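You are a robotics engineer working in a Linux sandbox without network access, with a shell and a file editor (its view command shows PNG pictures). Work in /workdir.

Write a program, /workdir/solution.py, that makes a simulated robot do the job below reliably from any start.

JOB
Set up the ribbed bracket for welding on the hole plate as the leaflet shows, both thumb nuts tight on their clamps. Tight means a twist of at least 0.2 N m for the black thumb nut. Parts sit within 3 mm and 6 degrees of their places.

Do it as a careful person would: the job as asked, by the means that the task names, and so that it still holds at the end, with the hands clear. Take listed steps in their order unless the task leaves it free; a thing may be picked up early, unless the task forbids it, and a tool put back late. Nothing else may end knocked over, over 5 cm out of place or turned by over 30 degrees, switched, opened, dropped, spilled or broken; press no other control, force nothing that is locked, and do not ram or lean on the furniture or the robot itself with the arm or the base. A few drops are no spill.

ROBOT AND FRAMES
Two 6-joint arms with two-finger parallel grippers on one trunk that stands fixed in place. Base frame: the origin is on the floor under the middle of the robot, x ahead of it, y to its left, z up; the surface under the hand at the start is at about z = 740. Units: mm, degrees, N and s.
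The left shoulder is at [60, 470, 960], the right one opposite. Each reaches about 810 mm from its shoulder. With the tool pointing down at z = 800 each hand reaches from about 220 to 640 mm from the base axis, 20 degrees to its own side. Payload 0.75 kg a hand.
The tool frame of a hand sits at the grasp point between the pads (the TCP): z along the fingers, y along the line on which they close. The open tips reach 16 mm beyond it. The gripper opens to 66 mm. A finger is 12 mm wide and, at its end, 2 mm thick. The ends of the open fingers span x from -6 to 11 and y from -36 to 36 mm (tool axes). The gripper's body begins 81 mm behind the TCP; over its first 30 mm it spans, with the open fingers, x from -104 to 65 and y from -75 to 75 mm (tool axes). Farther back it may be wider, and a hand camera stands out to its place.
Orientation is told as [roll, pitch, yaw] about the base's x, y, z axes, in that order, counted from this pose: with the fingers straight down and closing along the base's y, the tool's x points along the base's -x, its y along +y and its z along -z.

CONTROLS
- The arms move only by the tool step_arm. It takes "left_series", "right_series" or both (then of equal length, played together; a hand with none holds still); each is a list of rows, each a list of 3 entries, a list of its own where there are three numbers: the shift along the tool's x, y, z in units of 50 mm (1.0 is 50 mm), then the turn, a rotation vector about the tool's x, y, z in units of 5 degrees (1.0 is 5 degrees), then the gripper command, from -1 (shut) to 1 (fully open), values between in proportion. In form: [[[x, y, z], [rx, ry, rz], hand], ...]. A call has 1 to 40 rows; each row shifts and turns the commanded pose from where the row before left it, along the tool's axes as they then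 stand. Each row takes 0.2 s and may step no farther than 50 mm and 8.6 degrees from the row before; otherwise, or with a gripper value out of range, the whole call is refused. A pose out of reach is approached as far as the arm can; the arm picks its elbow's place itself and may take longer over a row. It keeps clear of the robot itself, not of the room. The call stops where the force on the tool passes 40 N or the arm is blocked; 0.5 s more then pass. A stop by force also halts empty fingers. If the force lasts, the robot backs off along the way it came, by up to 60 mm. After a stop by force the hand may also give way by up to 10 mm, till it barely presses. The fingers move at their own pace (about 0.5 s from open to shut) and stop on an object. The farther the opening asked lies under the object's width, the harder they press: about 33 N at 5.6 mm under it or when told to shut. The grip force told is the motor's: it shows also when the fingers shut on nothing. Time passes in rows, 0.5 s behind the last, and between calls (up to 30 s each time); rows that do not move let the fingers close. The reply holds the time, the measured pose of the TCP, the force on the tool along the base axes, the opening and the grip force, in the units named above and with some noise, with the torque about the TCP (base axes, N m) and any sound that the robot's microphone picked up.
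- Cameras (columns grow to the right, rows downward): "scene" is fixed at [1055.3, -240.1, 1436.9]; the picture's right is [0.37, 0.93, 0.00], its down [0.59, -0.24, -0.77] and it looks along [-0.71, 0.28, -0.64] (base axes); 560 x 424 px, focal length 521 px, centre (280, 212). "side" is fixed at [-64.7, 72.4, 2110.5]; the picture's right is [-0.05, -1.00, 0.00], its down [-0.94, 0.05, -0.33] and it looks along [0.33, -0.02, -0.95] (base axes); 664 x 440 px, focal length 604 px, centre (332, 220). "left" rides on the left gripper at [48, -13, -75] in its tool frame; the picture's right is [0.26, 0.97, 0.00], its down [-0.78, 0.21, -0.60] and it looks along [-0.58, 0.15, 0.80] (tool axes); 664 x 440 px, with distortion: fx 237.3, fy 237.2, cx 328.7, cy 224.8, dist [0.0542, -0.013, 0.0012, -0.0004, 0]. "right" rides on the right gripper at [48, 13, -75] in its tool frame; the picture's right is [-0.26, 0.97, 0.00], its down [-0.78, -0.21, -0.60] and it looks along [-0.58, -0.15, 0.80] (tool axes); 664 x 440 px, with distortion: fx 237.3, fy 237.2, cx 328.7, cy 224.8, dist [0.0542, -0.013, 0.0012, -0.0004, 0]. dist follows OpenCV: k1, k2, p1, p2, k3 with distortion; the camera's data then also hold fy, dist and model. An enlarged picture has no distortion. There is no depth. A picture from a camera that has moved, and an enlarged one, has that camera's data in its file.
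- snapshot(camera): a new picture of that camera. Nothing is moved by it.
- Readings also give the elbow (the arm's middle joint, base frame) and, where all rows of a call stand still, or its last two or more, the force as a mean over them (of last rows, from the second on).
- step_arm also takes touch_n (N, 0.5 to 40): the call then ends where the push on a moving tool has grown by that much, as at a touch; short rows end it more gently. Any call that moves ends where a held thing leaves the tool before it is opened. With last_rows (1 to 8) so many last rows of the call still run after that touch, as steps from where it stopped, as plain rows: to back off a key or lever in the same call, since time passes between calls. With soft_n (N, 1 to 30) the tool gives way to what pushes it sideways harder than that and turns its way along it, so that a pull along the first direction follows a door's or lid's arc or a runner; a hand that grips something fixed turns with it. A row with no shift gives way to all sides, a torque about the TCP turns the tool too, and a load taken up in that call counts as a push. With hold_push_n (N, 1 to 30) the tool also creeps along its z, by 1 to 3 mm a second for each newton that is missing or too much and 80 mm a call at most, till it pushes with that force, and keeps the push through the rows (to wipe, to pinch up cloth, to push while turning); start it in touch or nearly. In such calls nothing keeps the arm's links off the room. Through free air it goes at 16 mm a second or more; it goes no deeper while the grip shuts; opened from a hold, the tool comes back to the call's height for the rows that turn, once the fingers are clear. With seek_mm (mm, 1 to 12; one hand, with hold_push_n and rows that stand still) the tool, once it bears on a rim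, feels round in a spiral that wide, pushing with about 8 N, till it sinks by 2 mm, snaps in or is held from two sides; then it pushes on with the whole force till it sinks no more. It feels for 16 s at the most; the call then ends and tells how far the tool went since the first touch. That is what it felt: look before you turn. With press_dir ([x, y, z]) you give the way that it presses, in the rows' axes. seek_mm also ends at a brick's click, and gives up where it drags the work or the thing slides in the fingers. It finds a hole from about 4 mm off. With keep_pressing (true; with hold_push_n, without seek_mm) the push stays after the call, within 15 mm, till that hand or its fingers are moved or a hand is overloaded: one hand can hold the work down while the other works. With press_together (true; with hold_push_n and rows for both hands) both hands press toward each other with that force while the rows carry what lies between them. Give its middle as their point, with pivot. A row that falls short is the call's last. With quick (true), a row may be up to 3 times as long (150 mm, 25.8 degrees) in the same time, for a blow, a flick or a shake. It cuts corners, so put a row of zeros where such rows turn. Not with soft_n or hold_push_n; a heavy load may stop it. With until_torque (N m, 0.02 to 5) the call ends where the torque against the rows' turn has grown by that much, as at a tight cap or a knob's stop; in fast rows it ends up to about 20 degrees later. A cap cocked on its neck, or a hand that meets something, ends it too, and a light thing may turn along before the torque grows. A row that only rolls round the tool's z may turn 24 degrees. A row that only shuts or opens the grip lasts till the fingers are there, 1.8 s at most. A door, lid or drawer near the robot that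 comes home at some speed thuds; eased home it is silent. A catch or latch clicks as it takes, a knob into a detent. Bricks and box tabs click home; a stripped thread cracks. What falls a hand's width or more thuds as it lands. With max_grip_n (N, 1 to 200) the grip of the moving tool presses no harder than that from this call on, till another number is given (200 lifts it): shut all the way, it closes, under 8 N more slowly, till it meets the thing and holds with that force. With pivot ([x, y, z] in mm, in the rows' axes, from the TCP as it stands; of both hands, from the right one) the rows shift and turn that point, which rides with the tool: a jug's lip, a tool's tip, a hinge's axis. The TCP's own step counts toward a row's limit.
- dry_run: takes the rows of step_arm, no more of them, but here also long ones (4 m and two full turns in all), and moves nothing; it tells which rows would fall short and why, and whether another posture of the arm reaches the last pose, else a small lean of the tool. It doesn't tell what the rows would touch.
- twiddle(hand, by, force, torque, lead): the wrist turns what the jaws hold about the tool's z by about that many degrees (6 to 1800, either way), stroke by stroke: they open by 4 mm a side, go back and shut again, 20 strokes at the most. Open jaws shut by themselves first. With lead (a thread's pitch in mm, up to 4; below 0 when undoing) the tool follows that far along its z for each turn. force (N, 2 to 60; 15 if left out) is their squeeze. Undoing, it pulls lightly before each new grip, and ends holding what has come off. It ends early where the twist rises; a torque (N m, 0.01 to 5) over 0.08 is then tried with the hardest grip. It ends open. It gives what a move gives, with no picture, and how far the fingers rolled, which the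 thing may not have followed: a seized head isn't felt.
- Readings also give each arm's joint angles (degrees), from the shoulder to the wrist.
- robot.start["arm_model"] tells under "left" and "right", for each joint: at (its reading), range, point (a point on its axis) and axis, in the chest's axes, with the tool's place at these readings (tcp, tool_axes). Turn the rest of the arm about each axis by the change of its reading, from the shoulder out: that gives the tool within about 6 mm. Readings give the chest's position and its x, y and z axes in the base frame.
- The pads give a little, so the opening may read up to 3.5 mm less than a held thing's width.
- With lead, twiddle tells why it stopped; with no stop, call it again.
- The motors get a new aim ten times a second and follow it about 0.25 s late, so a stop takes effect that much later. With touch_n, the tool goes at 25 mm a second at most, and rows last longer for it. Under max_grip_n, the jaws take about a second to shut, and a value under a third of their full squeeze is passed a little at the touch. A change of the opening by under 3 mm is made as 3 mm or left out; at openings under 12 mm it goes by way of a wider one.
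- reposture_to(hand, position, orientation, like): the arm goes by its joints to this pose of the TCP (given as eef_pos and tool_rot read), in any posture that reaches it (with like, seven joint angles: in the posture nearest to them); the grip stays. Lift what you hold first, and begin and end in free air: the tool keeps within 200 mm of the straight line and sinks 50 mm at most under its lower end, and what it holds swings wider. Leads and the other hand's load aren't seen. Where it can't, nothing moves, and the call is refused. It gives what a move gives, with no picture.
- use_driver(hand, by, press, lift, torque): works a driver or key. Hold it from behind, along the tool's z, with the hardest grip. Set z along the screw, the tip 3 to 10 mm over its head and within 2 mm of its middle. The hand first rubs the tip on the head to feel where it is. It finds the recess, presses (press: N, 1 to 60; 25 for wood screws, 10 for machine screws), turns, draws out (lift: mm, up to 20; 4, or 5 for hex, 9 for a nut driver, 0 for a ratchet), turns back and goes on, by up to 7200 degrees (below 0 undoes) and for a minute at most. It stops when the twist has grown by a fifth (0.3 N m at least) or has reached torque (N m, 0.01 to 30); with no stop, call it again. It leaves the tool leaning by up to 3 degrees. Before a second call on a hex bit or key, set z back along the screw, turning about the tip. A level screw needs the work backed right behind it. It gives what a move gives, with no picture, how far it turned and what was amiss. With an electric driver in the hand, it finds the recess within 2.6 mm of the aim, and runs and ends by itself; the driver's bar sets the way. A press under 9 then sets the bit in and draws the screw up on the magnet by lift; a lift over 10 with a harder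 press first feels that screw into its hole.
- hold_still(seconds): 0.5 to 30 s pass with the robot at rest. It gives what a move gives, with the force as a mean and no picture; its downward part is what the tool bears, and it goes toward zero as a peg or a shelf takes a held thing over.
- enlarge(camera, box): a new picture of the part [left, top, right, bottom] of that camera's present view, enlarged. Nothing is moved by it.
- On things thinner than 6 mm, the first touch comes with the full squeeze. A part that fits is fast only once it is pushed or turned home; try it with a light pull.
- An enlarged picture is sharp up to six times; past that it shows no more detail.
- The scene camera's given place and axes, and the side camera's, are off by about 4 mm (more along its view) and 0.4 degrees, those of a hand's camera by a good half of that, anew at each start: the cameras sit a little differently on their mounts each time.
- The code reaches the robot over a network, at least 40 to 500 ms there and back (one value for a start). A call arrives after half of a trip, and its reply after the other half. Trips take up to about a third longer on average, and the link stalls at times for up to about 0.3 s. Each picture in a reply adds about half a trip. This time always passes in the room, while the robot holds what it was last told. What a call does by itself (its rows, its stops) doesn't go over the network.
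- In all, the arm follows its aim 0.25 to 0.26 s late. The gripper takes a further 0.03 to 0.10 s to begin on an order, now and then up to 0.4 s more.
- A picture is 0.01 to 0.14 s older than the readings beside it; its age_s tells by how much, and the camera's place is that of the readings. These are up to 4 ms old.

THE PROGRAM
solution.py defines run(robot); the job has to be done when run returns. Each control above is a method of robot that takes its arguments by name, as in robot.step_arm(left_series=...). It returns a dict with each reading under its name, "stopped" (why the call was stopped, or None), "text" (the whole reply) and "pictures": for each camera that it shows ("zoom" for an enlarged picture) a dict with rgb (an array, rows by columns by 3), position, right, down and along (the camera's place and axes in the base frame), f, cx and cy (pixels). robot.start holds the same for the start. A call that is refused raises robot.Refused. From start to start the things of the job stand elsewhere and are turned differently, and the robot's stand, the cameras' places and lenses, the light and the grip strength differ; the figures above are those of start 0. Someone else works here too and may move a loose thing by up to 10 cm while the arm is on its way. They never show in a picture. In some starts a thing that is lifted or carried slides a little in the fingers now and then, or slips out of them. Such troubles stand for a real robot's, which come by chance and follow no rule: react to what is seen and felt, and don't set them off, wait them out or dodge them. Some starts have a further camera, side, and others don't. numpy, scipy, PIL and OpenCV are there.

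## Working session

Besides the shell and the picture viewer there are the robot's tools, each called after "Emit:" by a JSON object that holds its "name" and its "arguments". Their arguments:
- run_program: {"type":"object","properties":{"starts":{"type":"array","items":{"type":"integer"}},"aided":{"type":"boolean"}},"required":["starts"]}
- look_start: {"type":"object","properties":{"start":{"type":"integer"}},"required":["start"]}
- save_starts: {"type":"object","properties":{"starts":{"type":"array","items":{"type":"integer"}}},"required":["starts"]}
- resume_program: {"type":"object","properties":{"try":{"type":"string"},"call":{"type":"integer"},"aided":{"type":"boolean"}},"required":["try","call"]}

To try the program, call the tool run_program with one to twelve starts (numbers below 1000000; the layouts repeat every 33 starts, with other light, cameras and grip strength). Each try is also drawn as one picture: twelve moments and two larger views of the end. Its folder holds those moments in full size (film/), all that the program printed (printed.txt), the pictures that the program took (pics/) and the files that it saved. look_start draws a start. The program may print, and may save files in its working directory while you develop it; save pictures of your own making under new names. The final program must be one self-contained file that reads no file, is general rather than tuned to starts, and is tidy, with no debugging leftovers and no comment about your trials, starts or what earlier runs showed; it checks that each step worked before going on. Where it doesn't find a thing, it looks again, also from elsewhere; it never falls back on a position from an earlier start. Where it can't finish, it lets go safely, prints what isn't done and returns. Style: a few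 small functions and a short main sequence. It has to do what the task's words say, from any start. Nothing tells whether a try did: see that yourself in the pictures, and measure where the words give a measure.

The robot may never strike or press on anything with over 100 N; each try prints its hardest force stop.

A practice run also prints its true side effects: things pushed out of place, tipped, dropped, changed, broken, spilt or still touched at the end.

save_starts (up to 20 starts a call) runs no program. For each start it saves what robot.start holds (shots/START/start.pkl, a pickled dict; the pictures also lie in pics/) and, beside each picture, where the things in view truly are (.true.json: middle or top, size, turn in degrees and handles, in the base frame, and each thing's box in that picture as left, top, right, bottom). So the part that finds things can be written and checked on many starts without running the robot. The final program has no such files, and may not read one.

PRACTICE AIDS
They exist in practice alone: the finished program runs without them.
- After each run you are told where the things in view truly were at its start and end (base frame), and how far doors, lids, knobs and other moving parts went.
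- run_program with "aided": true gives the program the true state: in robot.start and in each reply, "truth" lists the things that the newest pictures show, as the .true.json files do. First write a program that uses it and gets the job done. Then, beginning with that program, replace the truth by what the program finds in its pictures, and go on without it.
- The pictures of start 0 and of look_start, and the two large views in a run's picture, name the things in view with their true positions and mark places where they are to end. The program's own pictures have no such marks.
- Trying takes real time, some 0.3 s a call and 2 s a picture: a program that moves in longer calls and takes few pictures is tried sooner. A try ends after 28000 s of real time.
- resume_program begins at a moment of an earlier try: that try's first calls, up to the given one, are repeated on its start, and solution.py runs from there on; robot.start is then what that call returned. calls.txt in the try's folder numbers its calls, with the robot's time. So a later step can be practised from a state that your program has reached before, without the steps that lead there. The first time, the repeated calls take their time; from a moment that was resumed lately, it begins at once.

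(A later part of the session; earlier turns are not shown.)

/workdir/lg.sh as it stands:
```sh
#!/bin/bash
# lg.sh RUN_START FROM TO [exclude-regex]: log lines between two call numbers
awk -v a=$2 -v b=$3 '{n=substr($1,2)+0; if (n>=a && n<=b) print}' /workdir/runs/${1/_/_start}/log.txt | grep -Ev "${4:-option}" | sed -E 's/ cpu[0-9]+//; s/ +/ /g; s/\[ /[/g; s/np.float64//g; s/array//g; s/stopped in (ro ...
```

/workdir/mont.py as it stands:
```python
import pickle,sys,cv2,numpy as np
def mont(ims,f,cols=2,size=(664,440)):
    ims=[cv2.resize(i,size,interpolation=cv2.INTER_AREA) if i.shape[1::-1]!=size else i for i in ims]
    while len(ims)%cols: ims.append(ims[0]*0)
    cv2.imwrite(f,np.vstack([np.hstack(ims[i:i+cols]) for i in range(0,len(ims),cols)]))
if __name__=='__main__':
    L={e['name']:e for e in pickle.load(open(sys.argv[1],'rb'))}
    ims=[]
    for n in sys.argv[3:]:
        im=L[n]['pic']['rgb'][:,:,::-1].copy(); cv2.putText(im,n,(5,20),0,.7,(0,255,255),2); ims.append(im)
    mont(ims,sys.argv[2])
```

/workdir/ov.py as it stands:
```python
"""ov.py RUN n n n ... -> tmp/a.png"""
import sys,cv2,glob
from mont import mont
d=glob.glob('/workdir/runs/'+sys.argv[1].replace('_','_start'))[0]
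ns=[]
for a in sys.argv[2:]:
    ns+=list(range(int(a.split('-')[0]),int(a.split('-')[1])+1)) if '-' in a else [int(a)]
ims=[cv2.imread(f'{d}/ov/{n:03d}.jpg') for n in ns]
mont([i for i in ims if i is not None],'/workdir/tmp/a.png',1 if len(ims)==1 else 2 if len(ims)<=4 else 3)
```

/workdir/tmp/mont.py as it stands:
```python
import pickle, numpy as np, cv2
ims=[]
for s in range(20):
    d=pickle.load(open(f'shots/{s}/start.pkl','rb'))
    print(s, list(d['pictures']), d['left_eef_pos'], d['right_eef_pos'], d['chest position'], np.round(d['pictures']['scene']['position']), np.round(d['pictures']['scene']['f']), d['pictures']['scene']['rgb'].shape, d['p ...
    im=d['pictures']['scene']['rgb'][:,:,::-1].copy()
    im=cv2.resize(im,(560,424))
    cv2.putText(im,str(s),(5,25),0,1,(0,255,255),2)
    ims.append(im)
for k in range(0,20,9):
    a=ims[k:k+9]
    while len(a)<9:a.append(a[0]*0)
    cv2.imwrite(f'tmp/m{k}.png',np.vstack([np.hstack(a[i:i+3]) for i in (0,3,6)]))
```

```bash
cd /workdir; cat src/d_arm.py; W=200 ./lg.sh 029_20 470 565
```

```text
# ---------------------------------------------------------------- the arms

UPPER_ARM, FOREARM = 305.8, 300.0
AXES, LINKS = (2, 1, 1, 0, 1, 0), (0, 0, UPPER_ARM, FOREARM, 0, 0)
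HAND = frame([[0, 0, 1], [0, 1, 0], [-1, 0, 0]], (199.8, 0, 0))
JOINT_LOW, JOINT_HIGH = np.array([-110, -150, 19, -135, 11, -162]), np.array([110, -9.5, 152, 135, 119, 162])
JOINT_EASE = np.array([10, 10, 40, 50, 22, 30])
PARKED = np.array([0.0, -100, 105, 0, 85, 0])
MASSES = [(1, 200, 0.8), (2, 170, 0.7), (5, 80, 0.8)]  # link, mm along it, kg
BALLS = np.array([(1, x, 0, 0, 55) for x in range(60, 310, 60)] + [(2, x, 0, 0, 42) for x in range(50, 301, 50)]
                 + [(6, 0, 0, -2, 37), (6, 0, 0, -150, 48), (6, -75, 0, -112, 46)]
                 + [(6, 0, y, z, 42) for y in (-36, 36) for z in (-48, -90)])  # link, place on it, radius
SAG = np.array([0, 0.15, 0.135, 0.9, 0.5, 0])  # degrees per N m of the arm's own weight
GIVE = np.array([1.3, 0.28, 0.15, 1.0, 1.0, 5.5])  # degrees per N m of load
FRICTION = np.array([0.14, 0.15, 0.33, 0.12, 0.13, 0.07])  # degrees by which a joint trails
FRICTION_RISE = np.array([0, 0.09, 0, 0, 0, 0])  # more of them per N m
MODEL_DOUBT = np.r_[8, 8, 8, 0.15, 0.15, 0.6, [2.0] * 6, 0, 0.05, 0.08, 0.15, 0.15, 0, 2, 2, 2, 0.4, 0.4, 0.4]
LOCAL_DOUBT = np.r_[[0.4] * 3, [0.12] * 3]


def chain(q):
    """The frames of the six joints and of the tool, from the shoulder."""
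    frames = [SAME]
    for axis, link, degrees in zip(AXES, LINKS, np.moveaxis(q, -1, 0)):
        frames.append(frames[-1] @ shift(link, 0, 0) @ turn(axis, degrees))
    return np.stack([*frames[1:], frames[-1] @ HAND], -3)


def joints_for(tool):
    """The inverse of chain; out of reach the elbow comes out straight."""
    wrist = tool @ inv(HAND)
    x, y, z = np.moveaxis(wrist[..., :3, 3], -1, 0)
    reach = np.sqrt(x * x + y * y + z * z).clip(10, UPPER_ARM + FOREARM - 0.01)
    lift = np.arctan2(z, np.hypot(x, y)) + np.arccos((UPPER_ARM ** 2 + reach ** 2 - FOREARM ** 2) / (2 * UPPER_ARM * reach))
    bend = np.arccos((reach ** 2 - UPPER_ARM ** 2 - FOREARM ** 2) / (2 * UPPER_ARM * FOREARM))
    waist = np.arctan2(y, x)
    m = turn(1, np.degrees(lift - bend)) @ turn(2, -np.degrees(waist)) @ wrist
    return np.degrees(np.stack([waist, -lift, bend, np.arctan2(m[..., 1, 0], -m[..., 2, 0]),
                                np.arccos(m[..., 0, 0].clip(-1, 1)), np.arctan2(m[..., 0, 1], m[..., 0, 2])], -1))


def torques(q, load):
    """Gravity's torques on the joints in N m: of the arm's own weight, and of a load in kg at the tool."""
    frames = chain(q)
    levers = np.stack([np.cross(UP, frames[..., k, :3, axis]) for k, axis in enumerate(AXES)], -2) * -0.00981

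    def weight_at(link, along):
        point = frames[..., link, :3, 3] + along * frames[..., link, :3, 0]
        return ((point[..., None, :] - frames[..., :6, :3, 3]) * levers).sum(-1) * (np.arange(6) <= link)
    return sum(kg * weight_at(link, along) for link, along, kg in MASSES), load * weight_at(6, 0)


def strain(q):
    """How awkward a posture is: 0 at ease, endless beyond the joints' useful range."""
    room = np.minimum(q - JOINT_LOW, JOINT_HIGH - q)
    return np.where((room < 0).any(-1), np.inf, 3 * (ramp(-room, -JOINT_EASE, 0) ** 2).sum(-1))


def within_range(q):
    """Postures cut back to the joints' range; an arm that is too straight keeps its aim."""
    missing = (JOINT_LOW[2] - 2 - q[..., 2:3]).clip(0)
    return (q + missing * [0, -0.5, 1, 0, -0.5, 0]).clip(JOINT_LOW - 2, JOINT_HIGH + 2)


def stairs(start, path, straight):
    """A path in pieces such that, where the elbow is straighter than given, it waits while the shoulder rises.

    If it bent at the same time, the friction of the two joints would read as a blow on the tool.
    """
    steps = np.diff(path, axis=0, prepend=[start])
    hard, pieces = (steps[:, 1] < -0.01) & (steps[:, 2] > 0.01) & (path[:, 2] < straight), []
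    for rows in np.split(np.arange(len(path)), np.flatnonzero(np.diff(hard)) + 1):
        piece, before = path[rows], path[rows[0]] - steps[rows[0]]
        if hard[rows[0]]:
            pieces.append(piece + np.outer(piece[:, 2] - before[2], [0, 0, -1, 0, np.cos(np.radians(before[3])), 0]))
            piece = paced(np.array([pieces[-1][-1], piece[-1]]), 20)
        pieces.append(piece)
    return pieces


def paced(path, pace):
    """A path of the joints cut into rows of at most pace mm, with a gentle start and stop."""
    tools = chain(path)[:, 6]
    steps = inv(tools[:-1]) @ tools[1:]
    rows = np.maximum(norm(steps[:, :3, 3], axis=1) / pace, norm(rotvec(steps[:, :3, :3]), axis=1) / 7.5)
    lengths = np.r_[0, np.cumsum(rows + 1e-9)]
    count = min(int(lengths[-1]) + 3, int(3 * lengths[-1]) + 1)
    speeds = np.minimum(np.minimum(np.arange(count), np.arange(count)[::-1]) + 1, 3)
    return np.stack([np.interp(np.cumsum(speeds) / speeds.sum() * lengths[-1], lengths, joint) for joint in path.T], 1)


def between(start, end, shares):
    step = gap(start, end)
    return np.array([frame(rot(share * step[3:]) @ start[:3, :3], start[:3, 3] + share * step[:3]) for share in shares])


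class Arm:
    """One arm: a model of where its tool truly is, and a controller that allows for its sag and friction."""

    def __init__(self, robot, name):
        self.robot, self.name, self.side = robot, name, 1 if name == "left" else -1
        self.shoulder = shift(60, 470 * self.side, 960)
        self.base = shift(-500, 0, -765)
        self.command = self.part = self.grasp = self.hold = self.first_hold = self.other = None
        self.errors, self.covariance = np.zeros(30), np.diag(np.r_[MODEL_DOUBT, LOCAL_DOUBT] ** 2)
        self.trim, self.opening, self.load = np.zeros(6), OPEN, 0.0
        self.read(robot.start)
        self.checked_at, self.in_step = self.q, False
        self.mount = self.told_mount = inv(self.reading) @ camera_pose(robot.start["pictures"][name])

    def call(self, control, **arguments):
        """Use one of the robot's controls and take both arms' readings from the reply."""
        try:
            reply = getattr(self.robot, control)(**arguments)
        except self.robot.Refused as refusal:
            raise Mishap(f"the {self.name} arm refused a move: {refusal}")
        self.read(reply)
        self.other.read(reply)
        short = "out of reach" in reply["text"]
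        if reply["stopped"] or short:
            self.command = self.shoulder @ chain(self.q - SAG * torques(self.q, 0)[0])[6]
            self.trim, self.in_step = np.zeros(6), False
        for arm in (self, self.other):
            if arm.part and arm.width < arm.grasp.width / 2 - 0.5:
                part = arm.forget_part()
                part.lose()
                raise Mishap(f"the {part.kind.name} slipped out of the fingers")
        if short:
            raise Mishap(f"the {self.name} arm cannot reach there")
        if reply["stopped"]:
            raise Halt(f"the {self.name} arm was stopped: {reply['stopped']}")

    def take_part(self, part, hold):
        self.part, self.hold, self.first_hold = part, hold, hold

    def forget_part(self):
        """Note that the held part is now on its own, where the hand has it."""
        part, self.part, self.load = self.part, None, 0.0
        part.pose = self.pose @ self.hold
        return part

    def read(self, reply):
        axes = Rotation.from_euler("xyz", reply[self.name + "_tool_rot"], degrees=True).as_matrix()
        self.reading = frame(axes, reply[self.name + "_eef_pos"]) @ DOWN
        self.q = joints_for(inv(self.shoulder) @ self.reading)
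        self.width, self.force = reply[self.name + "_gripper_width"], np.array(reply[self.name + "_contact_force"])
        self.twist = reply[self.name + "_torque"][2]

    def bends(self, q, errors):
        return errors[6:12] + errors[12:18] * sum(torques(q, self.load))

    def frames(self, q, errors=None):
        """Where the joints and the tool truly are at these readings."""
        errors = self.errors if errors is None else errors
        frames = motion(errors[:6]) @ self.base @ self.shoulder @ chain(q + self.bends(q, errors))
        frames[..., 6, :, :] = frames[..., 6, :, :] @ motion(errors[18:24] + errors[24:])
        return frames

    @property
    def pose(self):
        return self.frames(self.q)[6]

    def solve(self, tool):
        """The readings at which the tool truly has this pose."""
        errors = self.errors
        true = joints_for(inv(motion(errors[:6]) @ self.base @ self.shoulder) @ tool @ inv(motion(errors[18:24] + errors[24:])))
        q = true - self.bends(true - errors[6:12], errors)
        return np.where(true[..., 2:3] < 5, true, q)

    def balls(self, q):
        """Centres and radii of balls that cover the arm and what it holds."""
        held = apply(self.hold, thinned(self.part.kind.shape.corners, 16)) if self.part else []
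        balls = np.vstack([BALLS, *((6, *point, 12) for point in held)])
        frames = self.frames(q)[..., balls[:, 0].astype(int), :3, :]
        return (frames @ np.c_[balls[:, 1:4], np.ones(len(balls))][..., None])[..., 0], balls[:, 4]

    def blocks(self):
        """Sets of corners that cover the gripper and the forearm."""
        pose, cube = self.pose, 36 * np.array(list(itertools.product((-1, 1), repeat=3)))
        return ([apply(pose, corners + [0, side * self.width / 2, 0]) for corners, side in BLOCKS]
                + [centre + cube for centre in self.balls(self.q)[0][:11]])

    def picture(self, points):
        return picture_of(self.robot, self.name, self.pose @ self.mount, points)

    def find_fingertips(self):
        """Learn how the camera truly sits on the hand, from its own open fingertips."""
        tips = Fingertips()
        view = View(self.picture(apply(self.pose, tips.edges[:, :3] * 1.2)), self.told_mount)
        found = fit(view, [(tips, SAME)], self.told_mount[:3, 3], doubt(2.5, 0.25))
        note("fingertips", self.name, found, view, [(tips, SAME)])  #D
        self.mount = inv(found.motion) @ self.told_mount
        return found.score > 0.6

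    def sighting(self, errors, camera):
        """The step by which the world would seem moved, seen from the camera's pose, if the model had these errors."""
        return gap(SAME, camera @ inv(self.frames(self.q, errors)[6] @ self.mount))

    def sighting_rates(self, errors, camera):
        here = self.sighting(errors, camera)
        return np.array([self.sighting(errors + nudge, camera) - here for nudge in np.eye(30) * 0.01]).T / 0.01

    def register(self, view, bodies, others=(), least=0.4):
        """Fit the known bodies in the view; if they are there, correct the view's pose and the arm's model."""
        fade = np.r_[np.ones(24), [np.exp(-norm(self.q - self.checked_at) / 25)] * 6]
        start, covariance = self.errors * fade, self.covariance * np.outer(fade, fade)
        covariance[24:, 24:] += np.diag(LOCAL_DOUBT ** 2 * (1.1 - fade[24:] ** 2))
        rates = self.sighting_rates(start, view.pose)
        spread = 1.5 * np.linalg.cholesky(rates @ covariance @ rates.T)
        found = fit(view, bodies, np.zeros(3), spread, others)
        note("register", self.name, found, view, bodies, others)  #D
        if found.score < least or found.count < 60:
            return False
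        errors, noise = start, spread @ inv(found.weight) @ spread.T
        for _ in range(3):
            rates = self.sighting_rates(errors, view.pose)
            gain = covariance @ rates.T @ inv(rates @ covariance @ rates.T + noise)
            errors = start + gain @ (spread @ found.step - self.sighting(errors, view.pose) + rates @ (errors - start))
        self.errors, self.covariance, self.checked_at = errors, covariance - gain @ rates @ covariance, self.q
        view.pose = inv(found.motion) @ view.pose
        return True

    def reposture(self, q):
        """Go to a posture through free air; after that the commanded pose is known, unless the move was stopped."""
        self.command, self.trim, self.in_step = self.shoulder @ chain(self.neutral(q))[6], np.zeros(6), True
        angles = Rotation.from_matrix((self.command @ DOWN)[:3, :3]).as_euler("xyz", degrees=True)
        like = np.insert(q * [-self.side, 1, 1, -self.side, 1, -self.side] + [0, 78.8, 11.2, 0, 0, 0], 2, 0)
        with suppress(Halt):
            self.call("reposture_to", hand=self.name, position=self.command[:3, 3].tolist(), orientation=angles.tolist(), like=like.tolist())

    def neutral(self, q, press=0.0):
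        """The order that balances the arm at q, pressing down with so many newtons."""
        own, load = torques(q, self.load - press / 9.81)
        return q - SAG * own - GIVE * load

    def order(self, aims):
        """Send the arm through these joint orders, a row each."""
        rows, grip = [], float(2 * self.opening / OPEN - 1)
        for aim in self.shoulder @ chain(np.array(aims))[:, 6]:
            aim = motion(self.trim, aim[:3, 3]) @ aim
            step = gap(SAME, inv(self.command) @ aim)
            for pose in between(self.command, aim, np.linspace(0, 1, int(max(norm(step[:3]) / 49, norm(step[3:]) / 8.5)) + 2)[1:]):
                step, self.command = gap(SAME, inv(self.command) @ pose), pose
                rows.append([(step[:3] / 50).tolist(), (step[3:] / 5).tolist(), grip])
        for first in range(0, len(rows), 40):
            self.call("step_arm", **{self.name + "_series": rows[first:first + 40]})

    def stirred(self, path):
        """For each joint, how surely it has to move to follow a path."""
        return np.tanh((abs(path - self.q).max(0) / 0.1) ** 3)

    def lead(self, path, press=0.0):
        """Lead the joints along a path, ahead of them by their friction.

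        While the shoulder raises a load, an idle elbow leans into its friction the same way, or the load would read far too large.
        """
        ways = np.tanh(np.diff(path, axis=0, prepend=[self.q]) / 0.02)
        ways[-1] = np.tanh((path[-1] - (path[-4] if len(path) > 3 else self.q)) / 0.02)
        friction = FRICTION + FRICTION_RISE * abs(sum(torques(path, self.load)))
        ways *= self.stirred(path)
        if self.load > 0.15:
            ways[(ways[:, 1] < -0.5) & (ways[:, 2] < 0.5) & (path[:, 2] < 55), 2] = -1 if self.in_step else -1.6
        aims = self.neutral(path, press) + friction * ways
        self.order([*aims, aims[-1]])

    def learn(self, aim, stirred):
        """Trim later orders by a share of what the joints that moved through free air have missed their aim by."""
        miss = (aim - self.q).clip(-2, 2)
        step = (miss - (0.6 if self.in_step else 0.3) * miss.clip(-1, 1)) * stirred
        self.trim = self.trim + gap(*chain(np.array([self.q, self.q + step]))[:, 6])

    def follow(self, path, free=True):
        """Go along a path of the joints, more gently after a stop; in free air, learn from where they land."""
        before = self.q  #D
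        stirred = self.stirred(path)
        for stops in range(4):
            try:
                for piece in stairs(self.q, path, 44 + 15 * stops):
                    self.lead(piece)
                break
            except Halt:
                if stops == 3:
                    raise
                path = paced(np.vstack([self.q, path[norm(path - self.q, axis=1).argmin():]]), 15 - 5 * stops)
        trace(self, before, path, free)  #D
        if free:
            self.learn(path[-1], stirred)

    def line(self, start, end):
        return self.solve(between(start, end, np.linspace(0, 1, 12)))

    def move(self, tool, pace=30.0, free=True):
        """Move the tool in a straight line."""
        path = self.line(self.pose, tool)
        if abs(path - path.clip(JOINT_LOW, JOINT_HIGH)).max() > 6:
            raise Mishap(f"the {self.name} arm cannot reach there")
        self.follow(paced(path, pace), free)

    def settle(self, tool, points, sideways, upward, free=True):
        """Nudge the tool till the points on it are that near their places; tells the miss as a share of that."""
        for tries_left in (3, 2, 1, 0):
            misses = abs(apply(tool, points) - apply(self.pose, points))
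            miss = max(norm(misses[:, :2], axis=1).max() / sideways, misses[:, 2].max() / upward)
            note("settle", self.name, tries_left, miss, gap(self.pose, tool))  #D
            if miss < 1 or not tries_left:
                return miss
            self.move(tool, 10, free)

    def relax(self):
        """Stay, with no more push on the joints than bears the arm and its load."""
        self.order([self.neutral(self.q)])

    def grip(self, opening):
        """Set the opening, and wait till the fingers are there or have met something."""
        self.opening, before = opening, self.width
        for _ in range(3):
            with suppress(Halt):
                if abs(self.width - opening) > 2:
                    self.call("step_arm", **{self.name + "_series": [[[0, 0, 0], [0, 0, 0], float(2 * opening / OPEN - 1)]]})
                if abs(self.width - before) > 1:
                    return
[470 t920] settle left 1 1.26 [0.53 0.63 0.87 0.22 0.07 0.12]
[471 t921] settle left 0 0.66 [-0.04 -0.36 1.49 -0.08 0.09 -0.17]
[472 t921] register left #160 score 0.80 n752 [0. 0.15 0.04 -0.01 -0.06 0.06]
[472 t921] held web #161 score 0.72 n419 [-0.07 0.23 0.15 0.15 0.29 0.08]
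[472 t921] held web #162 score 0.72 n420 [-0.07 0.26 0.24 0.19 0.29 0.09]
[472 t921] settle left 3 0.72 [0.07 -0.19 1.52 -0.22 -0.03 -0.23]
[473 t923] sink web 0.00 -2.05 3.01 [0.44 -0.72 -0.03 -0.19 -0.2 0.14]
[474 t925] sink web 0.00 -5.99 2.69 [1.4 -0.78 -0.08 -0.58 -0.08 0.29]
[475 t925] register left #163 score 0.80 n719 [0.37 -0.19 -0.14 0. -0.09 0.06]
[475 t925] held web #164 score 0.71 n403 [0.14 0.24 0.34 0.7 1.26 -0.22]
[475 t925] held web #165 score 0.72 n402 [0.24 0.42 0.92 1.04 1.31 -0.25]
[475 t925] inserted web 1.65 2.96 0.00
[478 t928] register left #166 score 0.80 n768 [-0.5 0.06 -0.07 -0. 0. -0.05]
[478 t928] held web #167 score 0.71 n417 [-0.03 0.23 0.34 0.91 0.35 0.03]
[478 t928] held web #168 score 0.72 n423 [0.12 0.53 1.27 1.55 0.31 -0.05]
[478 t928] settle left 3 1.58 [0.13 1.01 -0.4 0.02 1.06 -0.01]
[479 t929] settle left 2 1.02 [-0.76 -0.01 0.65 0.03 0.07 -0. ]
[481 t931] settle left 1 1.84 [-0.94 0.72 -2.88 0.23 -0.03 0.27]
[483 t933] settle left 0 1.48 [0.57 -0.78 -0.34 -0.18 0.01 0.16]
[484 t933] register left #169 score 0.79 n765 [-0.02 0.21 0.13 0.01 -0.03 0.01]
[484 t933] held web #170 score 0.72 n418 [0.26 0.91 -1.34 1.62 0.31 -0.04]
[484 t933] held web #171 score 0.73 n415 [0.02 0.45 -2.7 0.93 0.28 0.07]
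[484 t933] settle left 3 2.60 [0.27 -1.29 1.43 -0.88 0.04 0.22]
[486 t935] settle left 2 1.87 [0.86 0.73 -0.01 -0.02 -0.3 -0.23]
[488 t937] settle left 1 1.45 [0.75 0.53 0.39 0.02 0.04 0.23]
[489 t938] settle left 0 1.50 [0.86 0.03 0.7 -0.11 -0.21 -0.19]
[490 t940] sink web 0.00 -3.00 1.84 [0.44 0.55 -0.04 -0.3 -0.1 0.07]
[491 t941] sink web 0.00 -8.00 1.50 [1.67 -0.02 -0.08 -0.59 0.1 0.35]
[492 t943] sink web 0.00 -9.50 1.52 [1.78 -0.01 -0.09 -0.69 0.1 0.25]
[493 t943] register left #172 score 0.80 n736 [0.22 -0.26 -0.16 -0.02 -0.03 0.03]
[493 t943] held web #173 score 0.69 n404 [0.46 0.82 -1.02 3.25 1.46 -0.53]
[493 t943] held web #174 score 0.71 n398 [0.45 0.86 -0.89 3.4 1.53 -0.52]
[493 t943] inserted web 2.13 2.84 0.00
[495 t946] STOPPED step_arm row 2 40N
[498 t948] register left #175 score 0.81 n798 [-0.07 0.18 0.07 -0.02 -0. 0.01]
[498 t948] held web #176 score 0.52 n404 [0.53 1.02 -0.67 0.72 0.67 0.21]
[498 t948] held web #177 score 0.71 n383 [0.33 0.27 -1.53 6.51 0.91 -0.64]
[498 t948] settle left 3 3.58 [-0.27 2.15 1.87 -3.24 0.41 0.47]
[501 t952] settle left 2 3.18 [-0.98 2.14 -0.23 0.09 0.17 0.17]
[502 t953] settle left 1 3.01 [-0.88 2.04 -0.22 0.09 0.17 0.17]
[503 t954] settle left 0 2.90 [-0.88 1.94 -0.22 0.08 0.17 0.17]
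[504 t954] register left #178 score 0.80 n830 [-0.12 -0.08 0.18 -0. -0.02 -0.02]
[504 t954] held web #179 score 0.73 n417 [-0.08 0.14 0.37 1.37 -0.53 0.62]
[504 t954] held web #180 score 0.75 n406 [0.09 0.66 1.66 2.13 -0.5 0.54]
[504 t954] settle left 3 2.91 [-0.89 1.73 -0.44 -1.3 0.7 -0.47]
[505 t955] settle left 2 3.27 [-1.98 1.03 -3.23 0.26 0.33 0.08]
[506 t956] settle left 1 3.08 [-1.99 0.61 -1.92 0.23 0.1 -0.22]
[507 t957] settle left 0 2.99 [-1.99 0.31 -1.61 0.14 0.19 -0.19]
[508 t959] sink web 0.00 -2.14 4.01 [2. -0.5 -0.07 -0.48 0.29 0.2 ]
[509 t960] sink web 0.00 -7.14 3.92 [3.39 -0.92 -0.16 -1.13 0.73 0.77]
[510 t962] sink web 0.00 -9.08 3.65 [4.73 -0.84 -0.2 -1.42 0.83 1.41]
[511 t962] register left #181 score 0.80 n856 [0.16 0.03 -0.21 0.05 -0.02 -0. ]
[511 t962] held web #182 score 0.52 n388 [0.57 -0.51 -0.47 2.45 0.45 -0.88]
[511 t962] held web #183 score 0.55 n388 [0.55 -0.53 -0.37 2.63 0.97 -1.02]
[511 t962] held web #184 score 0.70 n388 [0.09 0.05 0.86 3.14 7.03 -1.36]
[511 t962] inserted web 6.36 5.15 0.00
[513 t964] register left #185 score 0.77 n918 [-0.38 -0.04 -0.12 -0.01 0.01 -0.01]
[513 t964] held web #186 score 0.47 n405 [-0.85 0.37 0.57 0.1 0.38 1.63]
[513 t964] held web #187 score 0.48 n408 [-0.93 1.41 2.64 1.14 0.68 1.76]
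[513 t964] held web #188 score 0.49 n411 [-0.45 0.22 3.22 -1.94 -2.97 1.73]
[513 t964] settle left 3 4.25 [1.22 0.69 2.77 -0.1 -0.72 -1.65]
[514 t966] settle left 2 2.39 [0.02 1.8 2.58 0.08 -0.43 -0.11]
[515 t967] settle left 1 1.22 [0.03 0.89 2.89 -0.13 0.01 0.14]
[516 t968] settle left 0 0.98 [0.53 0.19 2.3 -0.13 0.01 0.13]
[517 t968] register left #189 score 0.77 n919 [0.13 -0.13 0.17 -0.02 -0.03 0. ]
[517 t968] held web #190 score 0.51 n407 [-0.61 0.23 0.33 0.26 0.2 0.49]
[517 t968] held web #191 score 0.48 n393 [-0.75 1.44 2.65 1.29 -0.86 1.77]
[517 t968] held web #192 score 0.56 n391 [-0.54 1.24 2.06 0.83 -3.34 1.75]
[517 t968] settle left 3 2.50 [0.4 0.26 2.68 -0.32 0.16 1.29]
[518 t969] settle left 2 2.59 [-0.95 -1.54 0.65 0.08 0.27 -0.24]
[519 t970] settle left 1 1.88 [0.4 -1.23 0.22 -0.19 -0.12 0.09]
[520 t971] settle left 0 2.55 [-1.76 -0.11 -1.1 -0.21 0.19 0.13]
[521 t972] sink web 0.00 -0.19 5.54 [2.06 -0.25 -0.08 -0.6 -0.37 0.27]
[522 t974] sink web 0.00 -5.19 5.26 [2.61 -1.28 -0.12 -0.88 -0.75 0.3 ]
[523 t976] sink web 0.00 -9.74 5.12 [3.87 -2.51 -0.19 -1.37 -0.71 0.48]
[524 t976] register left #193 score 0.77 n920 [0.19 0.22 -0.1 0.04 -0.02 0.08]
[524 t976] held web #194 score 0.51 n414 [-0.75 -0. 0.22 1.49 0.56 0.71]
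[524 t976] held web #195 score 0.47 n388 [-0.84 0.27 2.89 8.44 0.81 0.92]
[524 t976] held web #196 score 0.59 n402 [-0.21 1.03 2.25 2.74 -6.9 2.11]
[524 t976] inserted web 11.92 8.60 0.00
[526 t978] register left #197 score 0.81 n864 [-0.12 -0.14 0.38 -0.01 0.02 -0.08]
[526 t978] held web #198 score 0.71 n404 [0.02 0.1 0.02 -0.16 -0.51 0.09]
[526 t978] held web #199 score 0.71 n401 [0.03 0.09 -0.01 -0.16 -0.54 0.06]
[526 t978] settle left 3 2.81 [1.64 -1.22 1.07 -0.11 0.34 -0.21]
[527 t979] settle left 2 2.19 [1.58 0.07 1.63 -0.25 -0.21 -0. ]
[528 t980] settle left 1 2.06 [1.16 0.33 1.24 -0.05 -0.23 -0.31]
[529 t981] settle left 0 1.10 [-0.45 -0.51 0.63 0.12 0.38 0.03]
[530 t981] register left #200 score 0.82 n853 [0.12 -0.01 -0.22 0.05 -0. 0.09]
[530 t981] held web #201 score 0.68 n406 [0.02 0.01 -0.04 -0.06 -0.5 0.13]
[530 t981] held web #202 score 0.68 n402 [0.01 -0.15 -0.26 -0.14 -0.55 0.11]
[530 t981] settle left 3 0.92 [-0.31 -0.41 0.52 0.05 0.37 0.05]
[531 t983] sink web 0.00 -1.01 7.56 [2.69 -0.86 -0.1 -0.82 -0.27 0.37]
[532 t985] sink web 0.00 -6.01 6.88 [3.22 -2.81 -0.13 -1.05 -0.51 0.47]
[533 t987] sink web 0.00 -10.12 6.72 [3.58 -3.45 -0.18 -1.44 -0.53 0.56]
[534 t987] register left #203 score 0.81 n846 [-0.21 -0.07 -0.04 0. 0.04 0.01]
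[534 t987] held web #204 score 0.72 n403 [0.01 -0.29 -0.04 1.85 -0.12 0.14]
[534 t987] held web #205 score 0.72 n393 [0.1 0.05 0.65 2.32 -0.1 0.08]
[534 t987] inserted web 5.09 7.04 0.00
[536 t988] register left #206 score 0.82 n825 [-0.04 0.06 0.09 -0. 0.01 0.04]
[536 t988] held web #207 score 0.67 n389 [-0. -0.38 -0.08 2.03 -0.32 0.17]
[536 t988] held web #208 score 0.68 n391 [0.07 -0.13 0.43 2.36 -0.33 0.13]
[536 t988] settle left 3 1.82 [-0.8 0.03 -4.5 0.04 0.39 -0.16]
[537 t990] settle left 2 2.32 [0.07 0.84 -5.32 0.4 0.08 0.04]
[538 t991] settle left 1 0.75 [-0.42 -0.35 -1.3 -0. 0.07 0.01]
[539 t991] register left #209 score 0.81 n855 [0.16 0. 0.13 -0. -0.03 -0.03]
[539 t991] held web #210 score 0.69 n397 [-0.06 -0.37 -0.11 1.96 -0.32 0.19]
[539 t991] held web #211 score 0.69 n408 [-0.07 -0.46 -0.17 2. -0.38 0.17]
[539 t991] settle left 3 0.60 [-0.25 -0.37 -1.17 0.06 0.04 -0.04]
[540 t993] sink web 0.00 0.68 5.22 [2.53 1.65 -0.05 -0.41 0.33 0.27]
[541 t995] sink web 0.00 -4.32 4.98 [3.19 1.5 -0.11 -0.86 0.78 0.62]
[542 t997] sink web 0.00 -9.32 4.82 [4.34 1.36 -0.15 -1.23 0.95 0.97]
[543 t998] sink web 0.00 -14.18 5.19 [6.66 0.01 -0.21 -1.64 0.99 1.27]
[544 t998] register left #212 score 0.78 n856 [0.1 -0.2 -0.08 -0.01 0. -0.01]
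[544 t998] held web #213 score 0.44 n402 [0.48 -0.05 -0. -0.37 0.15 -0.45]
[544 t998] held web #214 score 0.49 n382 [0.77 -1.5 -1.37 3.79 0.15 -2.68]
[544 t998] held web #215 score 0.74 n293 [0.78 1.64 3.85 6.28 6.14 -3.37]
[544 t998] inserted web 10.76 12.12 0.00
[544 t998] CAUGHT the web does not go in
[544 t998] MISHAP the web does not go in 
[547 t1003] leg web inf None
[547 t1003] MISHAP the web cannot be brought to its place 
[553 t1011] plan web 3.44 ('right', 'fit', ([0., 0., 35.]), 4, 43, 40)
[556 t1020] close web #216 score 0.26 n780 [-2.49 0.26 1.22 0.09 0.36 0.37]
[556 t1020] close web #217 score 0.14 n808 [23.34 -9.53 -2.14 -0.05 -0.07 2.89]
[556 t1020] MISHAP the web is not where it was seen 
[564 t1033] plan web 3.56 ('left', 'fit', ([30., 0., 37.]), 4, 30, 30)
```

```bash
cd /workdir; W=220 ./lg.sh 029_20 425 472; python3 ov.py 029_20 161 164 173 177 184 199 204 215 216
```

```text
[425 t838] register left #144 score 0.74 n981 [-0.03 -0.18 -0.01 0.01 0. -0.01]
[425 t838] confirm thumb nut #145 score 0.77 n171 [0.07 -0.1 -0.5 0.42 -0.19 0. ]
[425 t838] confirmed thumb nut [0.16 0.62] 
[425 t838] stroke 1.72 1650 [0.03 -0.01 0.07]
[426 t844] settle left 3 0.24 [-0.69 -0.01 -0.02 -0.19 0.09 -0.02]
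[428 t847] wind 0.04 0.07 26.90 [0.4 -0.22 0.56 0.02 -0.13 0.12]
[429 t850] wind 0.14 0.01 26.90 [0.12 -0.61 0.46 -0.15 -0.25 0.6 ]
[430 t852] wind 0.04 0.06 26.90 [-0.32 -0.68 0.08 -0.36 -0.17 0.5 ]
[433 t854] register left #146 score 0.75 n978 [0.02 -0. -0.06 0.01 0. -0.02]
[433 t854] confirm thumb nut #147 score 0.75 n170 [0.07 -0.09 -0.6 0.43 0.16 0. ]
[433 t854] confirmed thumb nut [0.17 0.71] 
[433 t854] stroke 1.12 1495 [0.04 0.14 0.04]
[434 t859] settle left 3 0.33 [-0.83 0.4 0.01 0.1 0.17 0.14]
[436 t863] wind 0.06 0.04 26.70 [0.12 -0.45 0.71 -0.19 -0.18 0.19]
[437 t866] wind 0.14 0.02 26.70 [-0.12 -0.45 0.7 -0.1 -0.13 0.58]
[438 t868] wind 0.04 0.12 26.70 [-0.3 -0.91 0.39 -0.02 0.08 0.1 ]
[441 t870] register left #148 score 0.73 n978 [-0.22 -0.33 0.32 -0.04 0.02 -0.02]
[441 t870] confirm thumb nut #149 score 0.75 n170 [0.04 -0.3 -0.65 0.31 0.05 0. ]
[441 t870] confirmed thumb nut [0.34 0.72] 
[441 t870] stroke 0.47 1340 [0.06 0.14 0.04]
[442 t875] settle left 3 0.12 [-0.38 -0.14 0.07 -0.02 -0.18 -0.15]
[444 t879] wind 0.04 0.02 26.60 [0.15 -0.32 0.45 -0.13 -0.27 0.04]
[445 t881] wind 0.11 0.08 26.60 [0.01 -0.54 0.35 -0.16 -0.16 0.51]
[446 t884] wind 0.32 0.28 26.70 [-0.52 -1.29 -0.16 -0.06 0.15 1.73]
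[449 t886] register left #150 score 0.74 n985 [0.11 0.12 -0.08 0.07 0. 0.05]
[449 t886] confirm thumb nut #151 score 0.74 n171 [0.03 -0.18 -0.3 0.48 0.47 0. ]
[449 t886] confirmed thumb nut [0.26 0.46] 
[449 t886] stroke 0.18 1185 [0.04 0.11 0.32]
[450 t891] settle left 3 0.47 [-0.91 0.29 -1.17 0.03 0.25 -0.04]
[452 t895] wind 0.35 0.26 26.90 [0.3 -0.16 0.99 -0.32 0.01 1.71]
[455 t896] register left #152 score 0.75 n647 [-0.68 -0.06 0.08 -0.03 -0.05 -0.04]
[455 t896] confirm thumb nut #153 score 0.75 n170 [0.15 0.06 0.31 0.35 0.1 0. ]
[455 t896] confirmed thumb nut [0.17 0.39] 
[455 t896] stroke 0.49 1030 [0.11 0.32 0.35]
[456 t899] CHECKPOINT web call 456
[456 t899] plan web 3.01 ('left', 'fit', ([0., 0., 35.]), 4, 35, 35)
[460 t905] close web #154 score 0.71 n782 [1.12 0.25 -0.52 0.11 -0.71 -0.24]
[460 t905] settle left 3 4.82 [-0.15 0.41 -19.2 0.41 -0.24 -0.55]
[461 t907] settle left 2 2.49 [3.13 -1.63 3.27 -0.25 -1.01 0.06]
[462 t908] settle left 1 0.37 [-0.17 -0.02 1.44 -0.17 -0.11 0.04]
[462 t908] settle left 3 19.43 [-0.17 -0.02 -29.18 -0.17 -0.11 0.04]
[463 t910] settle left 2 0.86 [-1.22 0.5 0.2 -0. 0.03 0.25]
[464 t911] gripped left 3.50 4 [0.95 -0.97 -0.11 -0.28 0.09 -0. ]
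[466 t913] held web #155 score 0.75 n435 [0.01 0.24 0.28 0.03 0.3 -0.04]
[466 t913] held web #156 score 0.75 n422 [0.04 0.34 0.55 0.17 0.33 -0.05]
[466 t913] leg web 2.00 fit
[468 t918] register left #157 score 0.79 n783 [-0.03 0.03 -0.79 0.04 -0.1 0.04]
[468 t918] held web #158 score 0.72 n427 [0.04 0.28 0.16 0.01 0.2 -0.02]
[468 t918] held web #159 score 0.72 n420 [0.05 0.33 0.28 0.12 0.24 -0.01]
[468 t918] settle left 3 3.76 [-0.29 0.45 -9.24 -0.16 0.01 -0.06]
[469 t919] settle left 2 2.06 [0.05 1.34 -2.54 0.35 0.31 0.16]
[470 t920] settle left 1 1.26 [0.53 0.63 0.87 0.22 0.07 0.12]
[471 t921] settle left 0 0.66 [-0.04 -0.36 1.49 -0.08 0.09 -0.17]
[472 t921] register left #160 score 0.80 n752 [0. 0.15 0.04 -0.01 -0.06 0.06]
[472 t921] held web #161 score 0.72 n419 [-0.07 0.23 0.15 0.15 0.29 0.08]
[472 t921] held web #162 score 0.72 n420 [-0.07 0.26 0.24 0.19 0.29 0.09]
[472 t921] settle left 3 0.72 [0.07 -0.19 1.52 -0.22 -0.03 -0.23]
```

View /workdir/tmp/a.png

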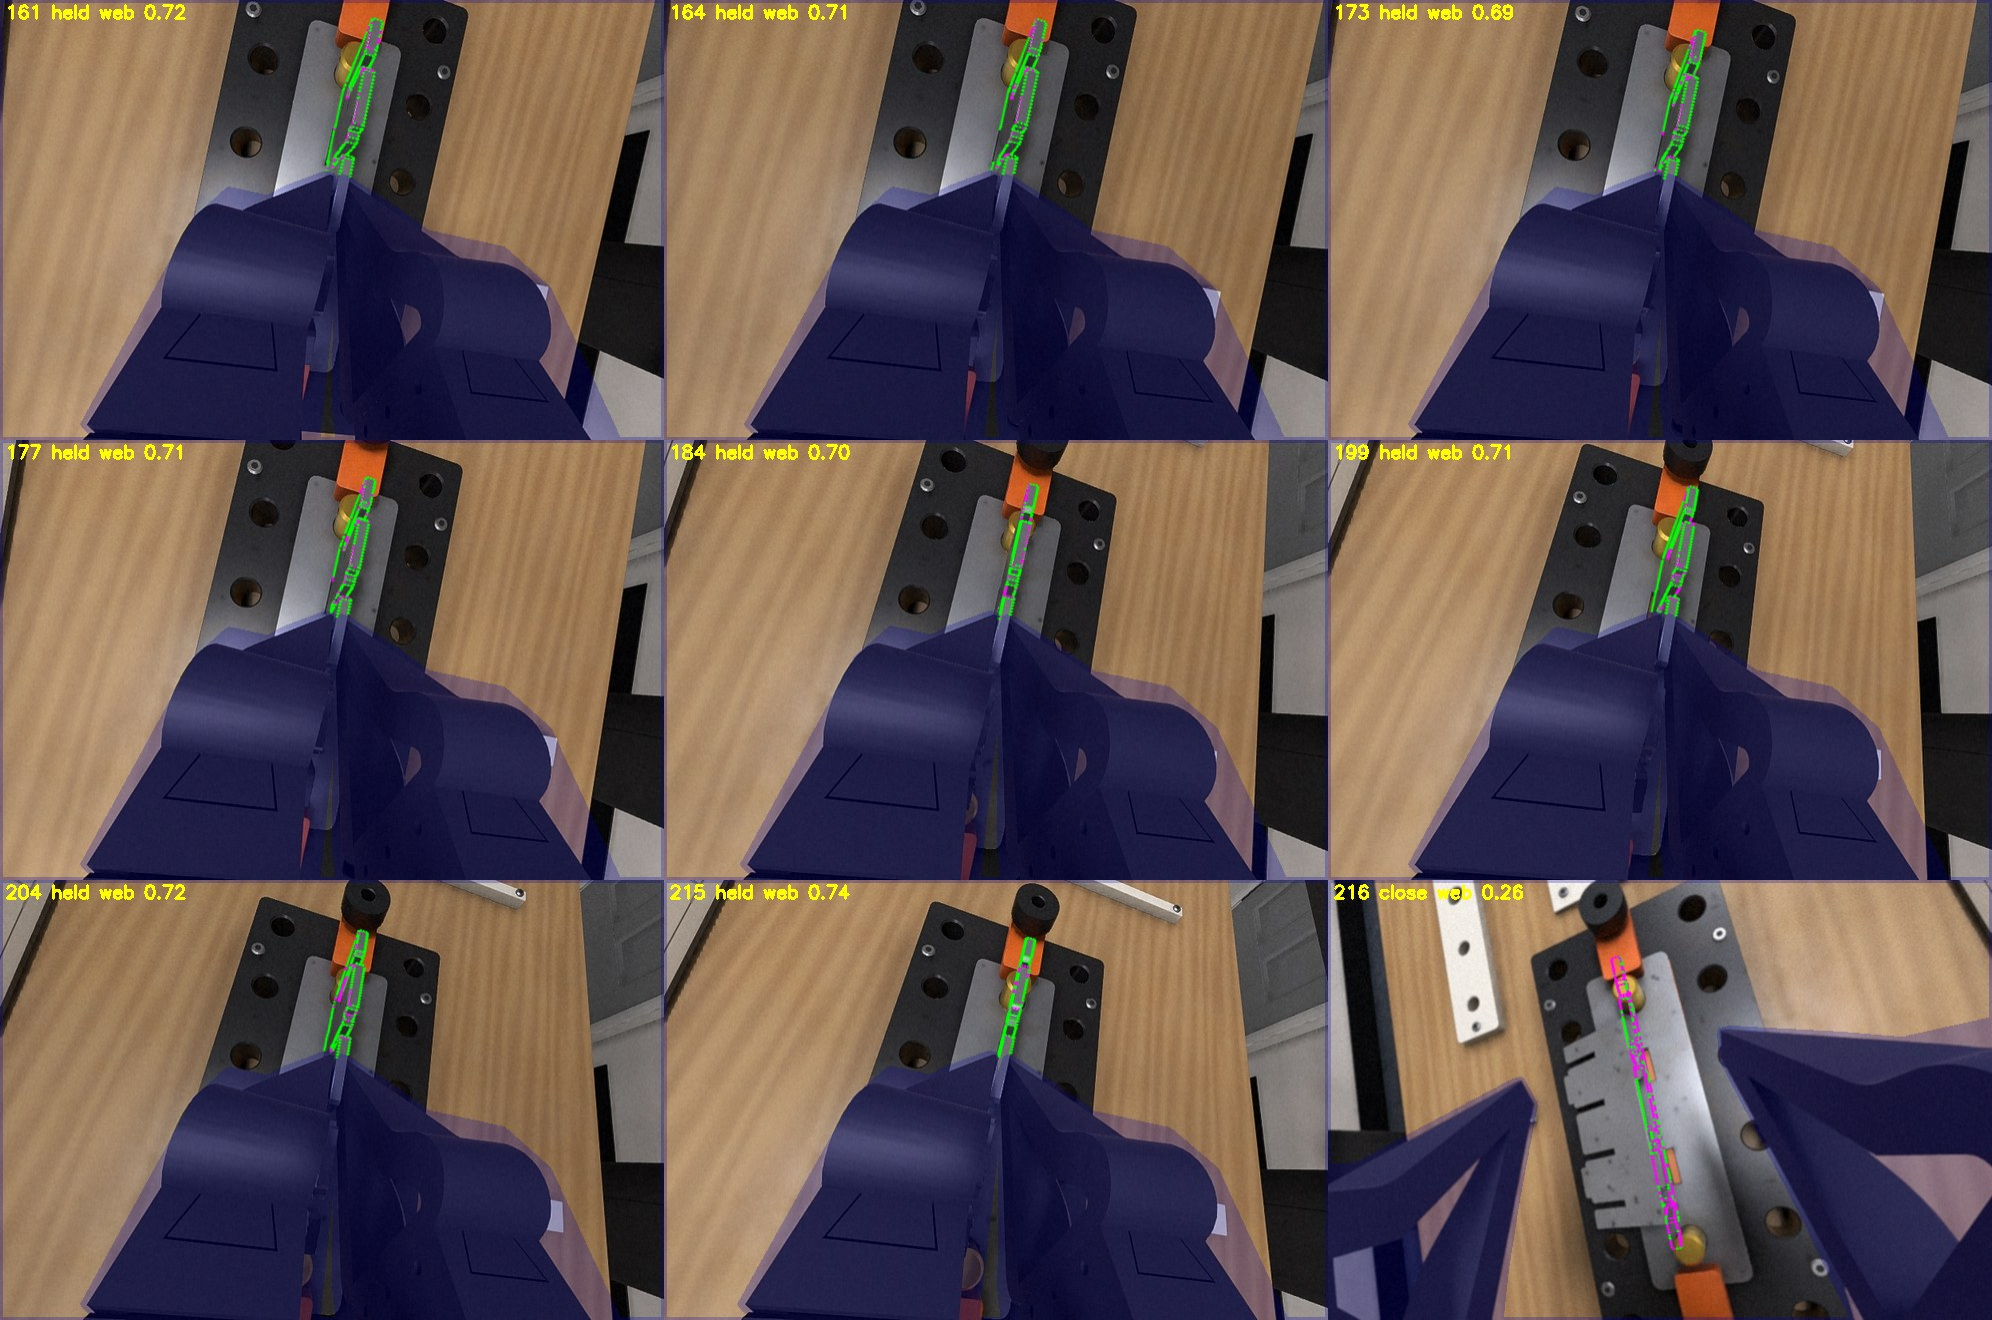

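```bash
cd /workdir; W=220 ./lg.sh 029_20 556 700 "settle" | head -120
```

```text
[556 t1020] close web #216 score 0.26 n780 [-2.49 0.26 1.22 0.09 0.36 0.37]
[556 t1020] close web #217 score 0.14 n808 [23.34 -9.53 -2.14 -0.05 -0.07 2.89]
[556 t1020] MISHAP the web is not where it was seen 
[564 t1033] option web 0.22 [-21.43 288.15 6.74] [-0. -0. 1.]
[564 t1033] option web 0.22 [-0.95 -0.29 31.83] [-0.05 -0.01 1. ]
[564 t1033] plan web 3.56 ('left', 'fit', ([30., 0., 37.]), 4, 30, 30)
[567 t1043] close web #218 score 0.33 n845 [0.26 -1.65 -0.65 -0.12 -1.1 -0.45]
[567 t1043] close web #219 score 0.35 n822 [0.1 15.56 -2.94 0.07 -1.14 -0.02]
[567 t1043] MISHAP the web is not where it was seen 
[575 t1054] option web 0 [-0. -0.4 33.6] [0. 0. 1.]
[575 t1054] option web 0.25 [-139.85 268.74 -14.35] [0.98 -0.02 0.22]
[575 t1054] option web 0.25 [-139.41 268.99 -12.7 ] [0.97 0.03 0.22]
[575 t1054] option web 0.24 [-143.07 267.97 -20.2 ] [0.98 -0. 0.22]
[575 t1054] option web 0.24 [-141.97 268.97 -24.92] [1. -0.01 -0.06]
[575 t1054] option web 0.21 [55. 252.8 -15.96] [1. -0. 0.]
[575 t1054] option web 0.21 [54.23 258.51 -10.95] [1. -0.04 -0.03]
[575 t1054] option web 0.21 [1.36 365.22 -11.07] [0.01 -0.99 0.11]
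[575 t1054] option web 0 [-0. -0.4 33.6] [0. 0. 1.]
[616 t1130] option web 0.27 [-20.51 289.85 17.36] [0. -0.01 1. ]
[616 t1130] found [('web', [-21.0, 290.0, 17.0]), ('rib', [57.0, 224.0, 7.0]), ('rib', [57.0, 268.0, 6.0]), ('rib', [57.0, 311.0, 11.0]), ('rib', [57.0, 356.0, 6.0]), ('top plate', [105.0, -291.0, -9.0]), ('weld boss', [
[616 t1130] plan web 3.80 ('left', 'fit', ([30., 0., 37.]), 4, 29, 30)
[619 t1140] close web #220 score 0.37 n836 [0.35 -0.72 0.27 -0.05 -0.64 -0.75]
[619 t1140] close web #221 score 0.34 n818 [-0.03 15.63 -3.46 0.03 -0.82 -0.45]
[619 t1140] MISHAP the web is not where it was seen 
[627 t1151] option web 0 [-0. -0.4 33.6] [0. 0. 1.]
[627 t1151] option web 0.25 [-139.68 268.56 -13.63] [0.97 -0.01 0.23]
[627 t1151] option web 0.24 [33.44 296.97 -9.59] [-0. 1. 0.05]
[627 t1151] option web 0.23 [-141.34 267.93 -15.87] [0.97 0.06 0.22]
[627 t1151] option web 0.23 [-141.56 194.11 -20.36] [0.99 0.02 0.1 ]
[627 t1151] option web 0.21 [-138.71 268.3 -16.5 ] [1. 0. 0.]
[627 t1151] option web 0.18 [49.54 327.57 -17.4 ] [1. 0.01 0.03]
[627 t1151] option web 0 [-0. -0.4 33.6] [0. 0. 1.]
[674 t1240] option web 0.28 [-137.86 172.08 -14.97] [1. 0. 0.04]
[674 t1240] option web 0.28 [-137.82 172.04 -14.7 ] [1. -0. 0.04]
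[674 t1240] option web 0.28 [-137.81 172. -14.62] [1. -0. 0.04]
[674 t1240] option web 0.24 [36.83 250.99 -10.46] [0.01 1. 0.03]
[674 t1240] option web 0.23 [-137.95 248.84 -8.91] [1. -0. 0.07]
[674 t1240] option web 0.23 [36.55 331.04 -18.08] [0. -1. 0.]
[674 t1240] option web 0.23 [-138.08 268.81 -7.81] [1. -0. 0.08]
[674 t1240] option web 0.20 [-138.66 266.96 -16.19] [0.99 0.04 0.15]
[674 t1240] option web 0.14 [-138.52 306.15 -16.48] [1. -0. -0.]
[674 t1240] found [('web', [-138.0, 172.0, -15.0]), ('rib', [57.0, 224.0, 7.0]), ('rib', [57.0, 268.0, 6.0]), ('rib', [57.0, 311.0, 11.0]), ('rib', [57.0, 356.0, 6.0]), ('top plate', [105.0, -291.0, -9.0]), ('weld boss',
[674 t1240] plan web 27.70 ('left', 'set down', ([0., 0., 25.]), 50, 21, 20)
[680 t1260] close web #222 score 0.25 n942 [-2.4 -2.7 -11.07 0.53 1.49 0.09]
[680 t1260] close web #223 score 0.19 n1079 [-0.27 -17.87 -14.63 1.67 1.8 0.07]
[680 t1260] MISHAP the web is not where it was seen 
[688 t1275] option web 0.23 [-138.46 169.59 -25.9 ] [1. -0. 0.06]
[688 t1275] option web 0.22 [-1.26 1.9 30.1 ] [-0. -0. 1.]
[688 t1275] plan web 28.25 ('left', 'set down', ([0., 0., 25.]), 50, 18, 15)
[690 t1280] close web #224 score 0.26 n950 [0.43 -2.83 -13.77 2.26 -0.41 0.34]
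[690 t1280] close web #225 score 0.23 n1094 [0.47 -15.93 -12.64 2.57 3.66 0.32]
[690 t1280] MISHAP the web is not where it was seen 
[698 t1292] option web 0.22 [-4.11 7. 36.85] [-0. -0.01 1. ]
[698 t1292] plan web 1.95 ('right', 'fit', ([0., 0., 35.]), 4, 30, 30)
```

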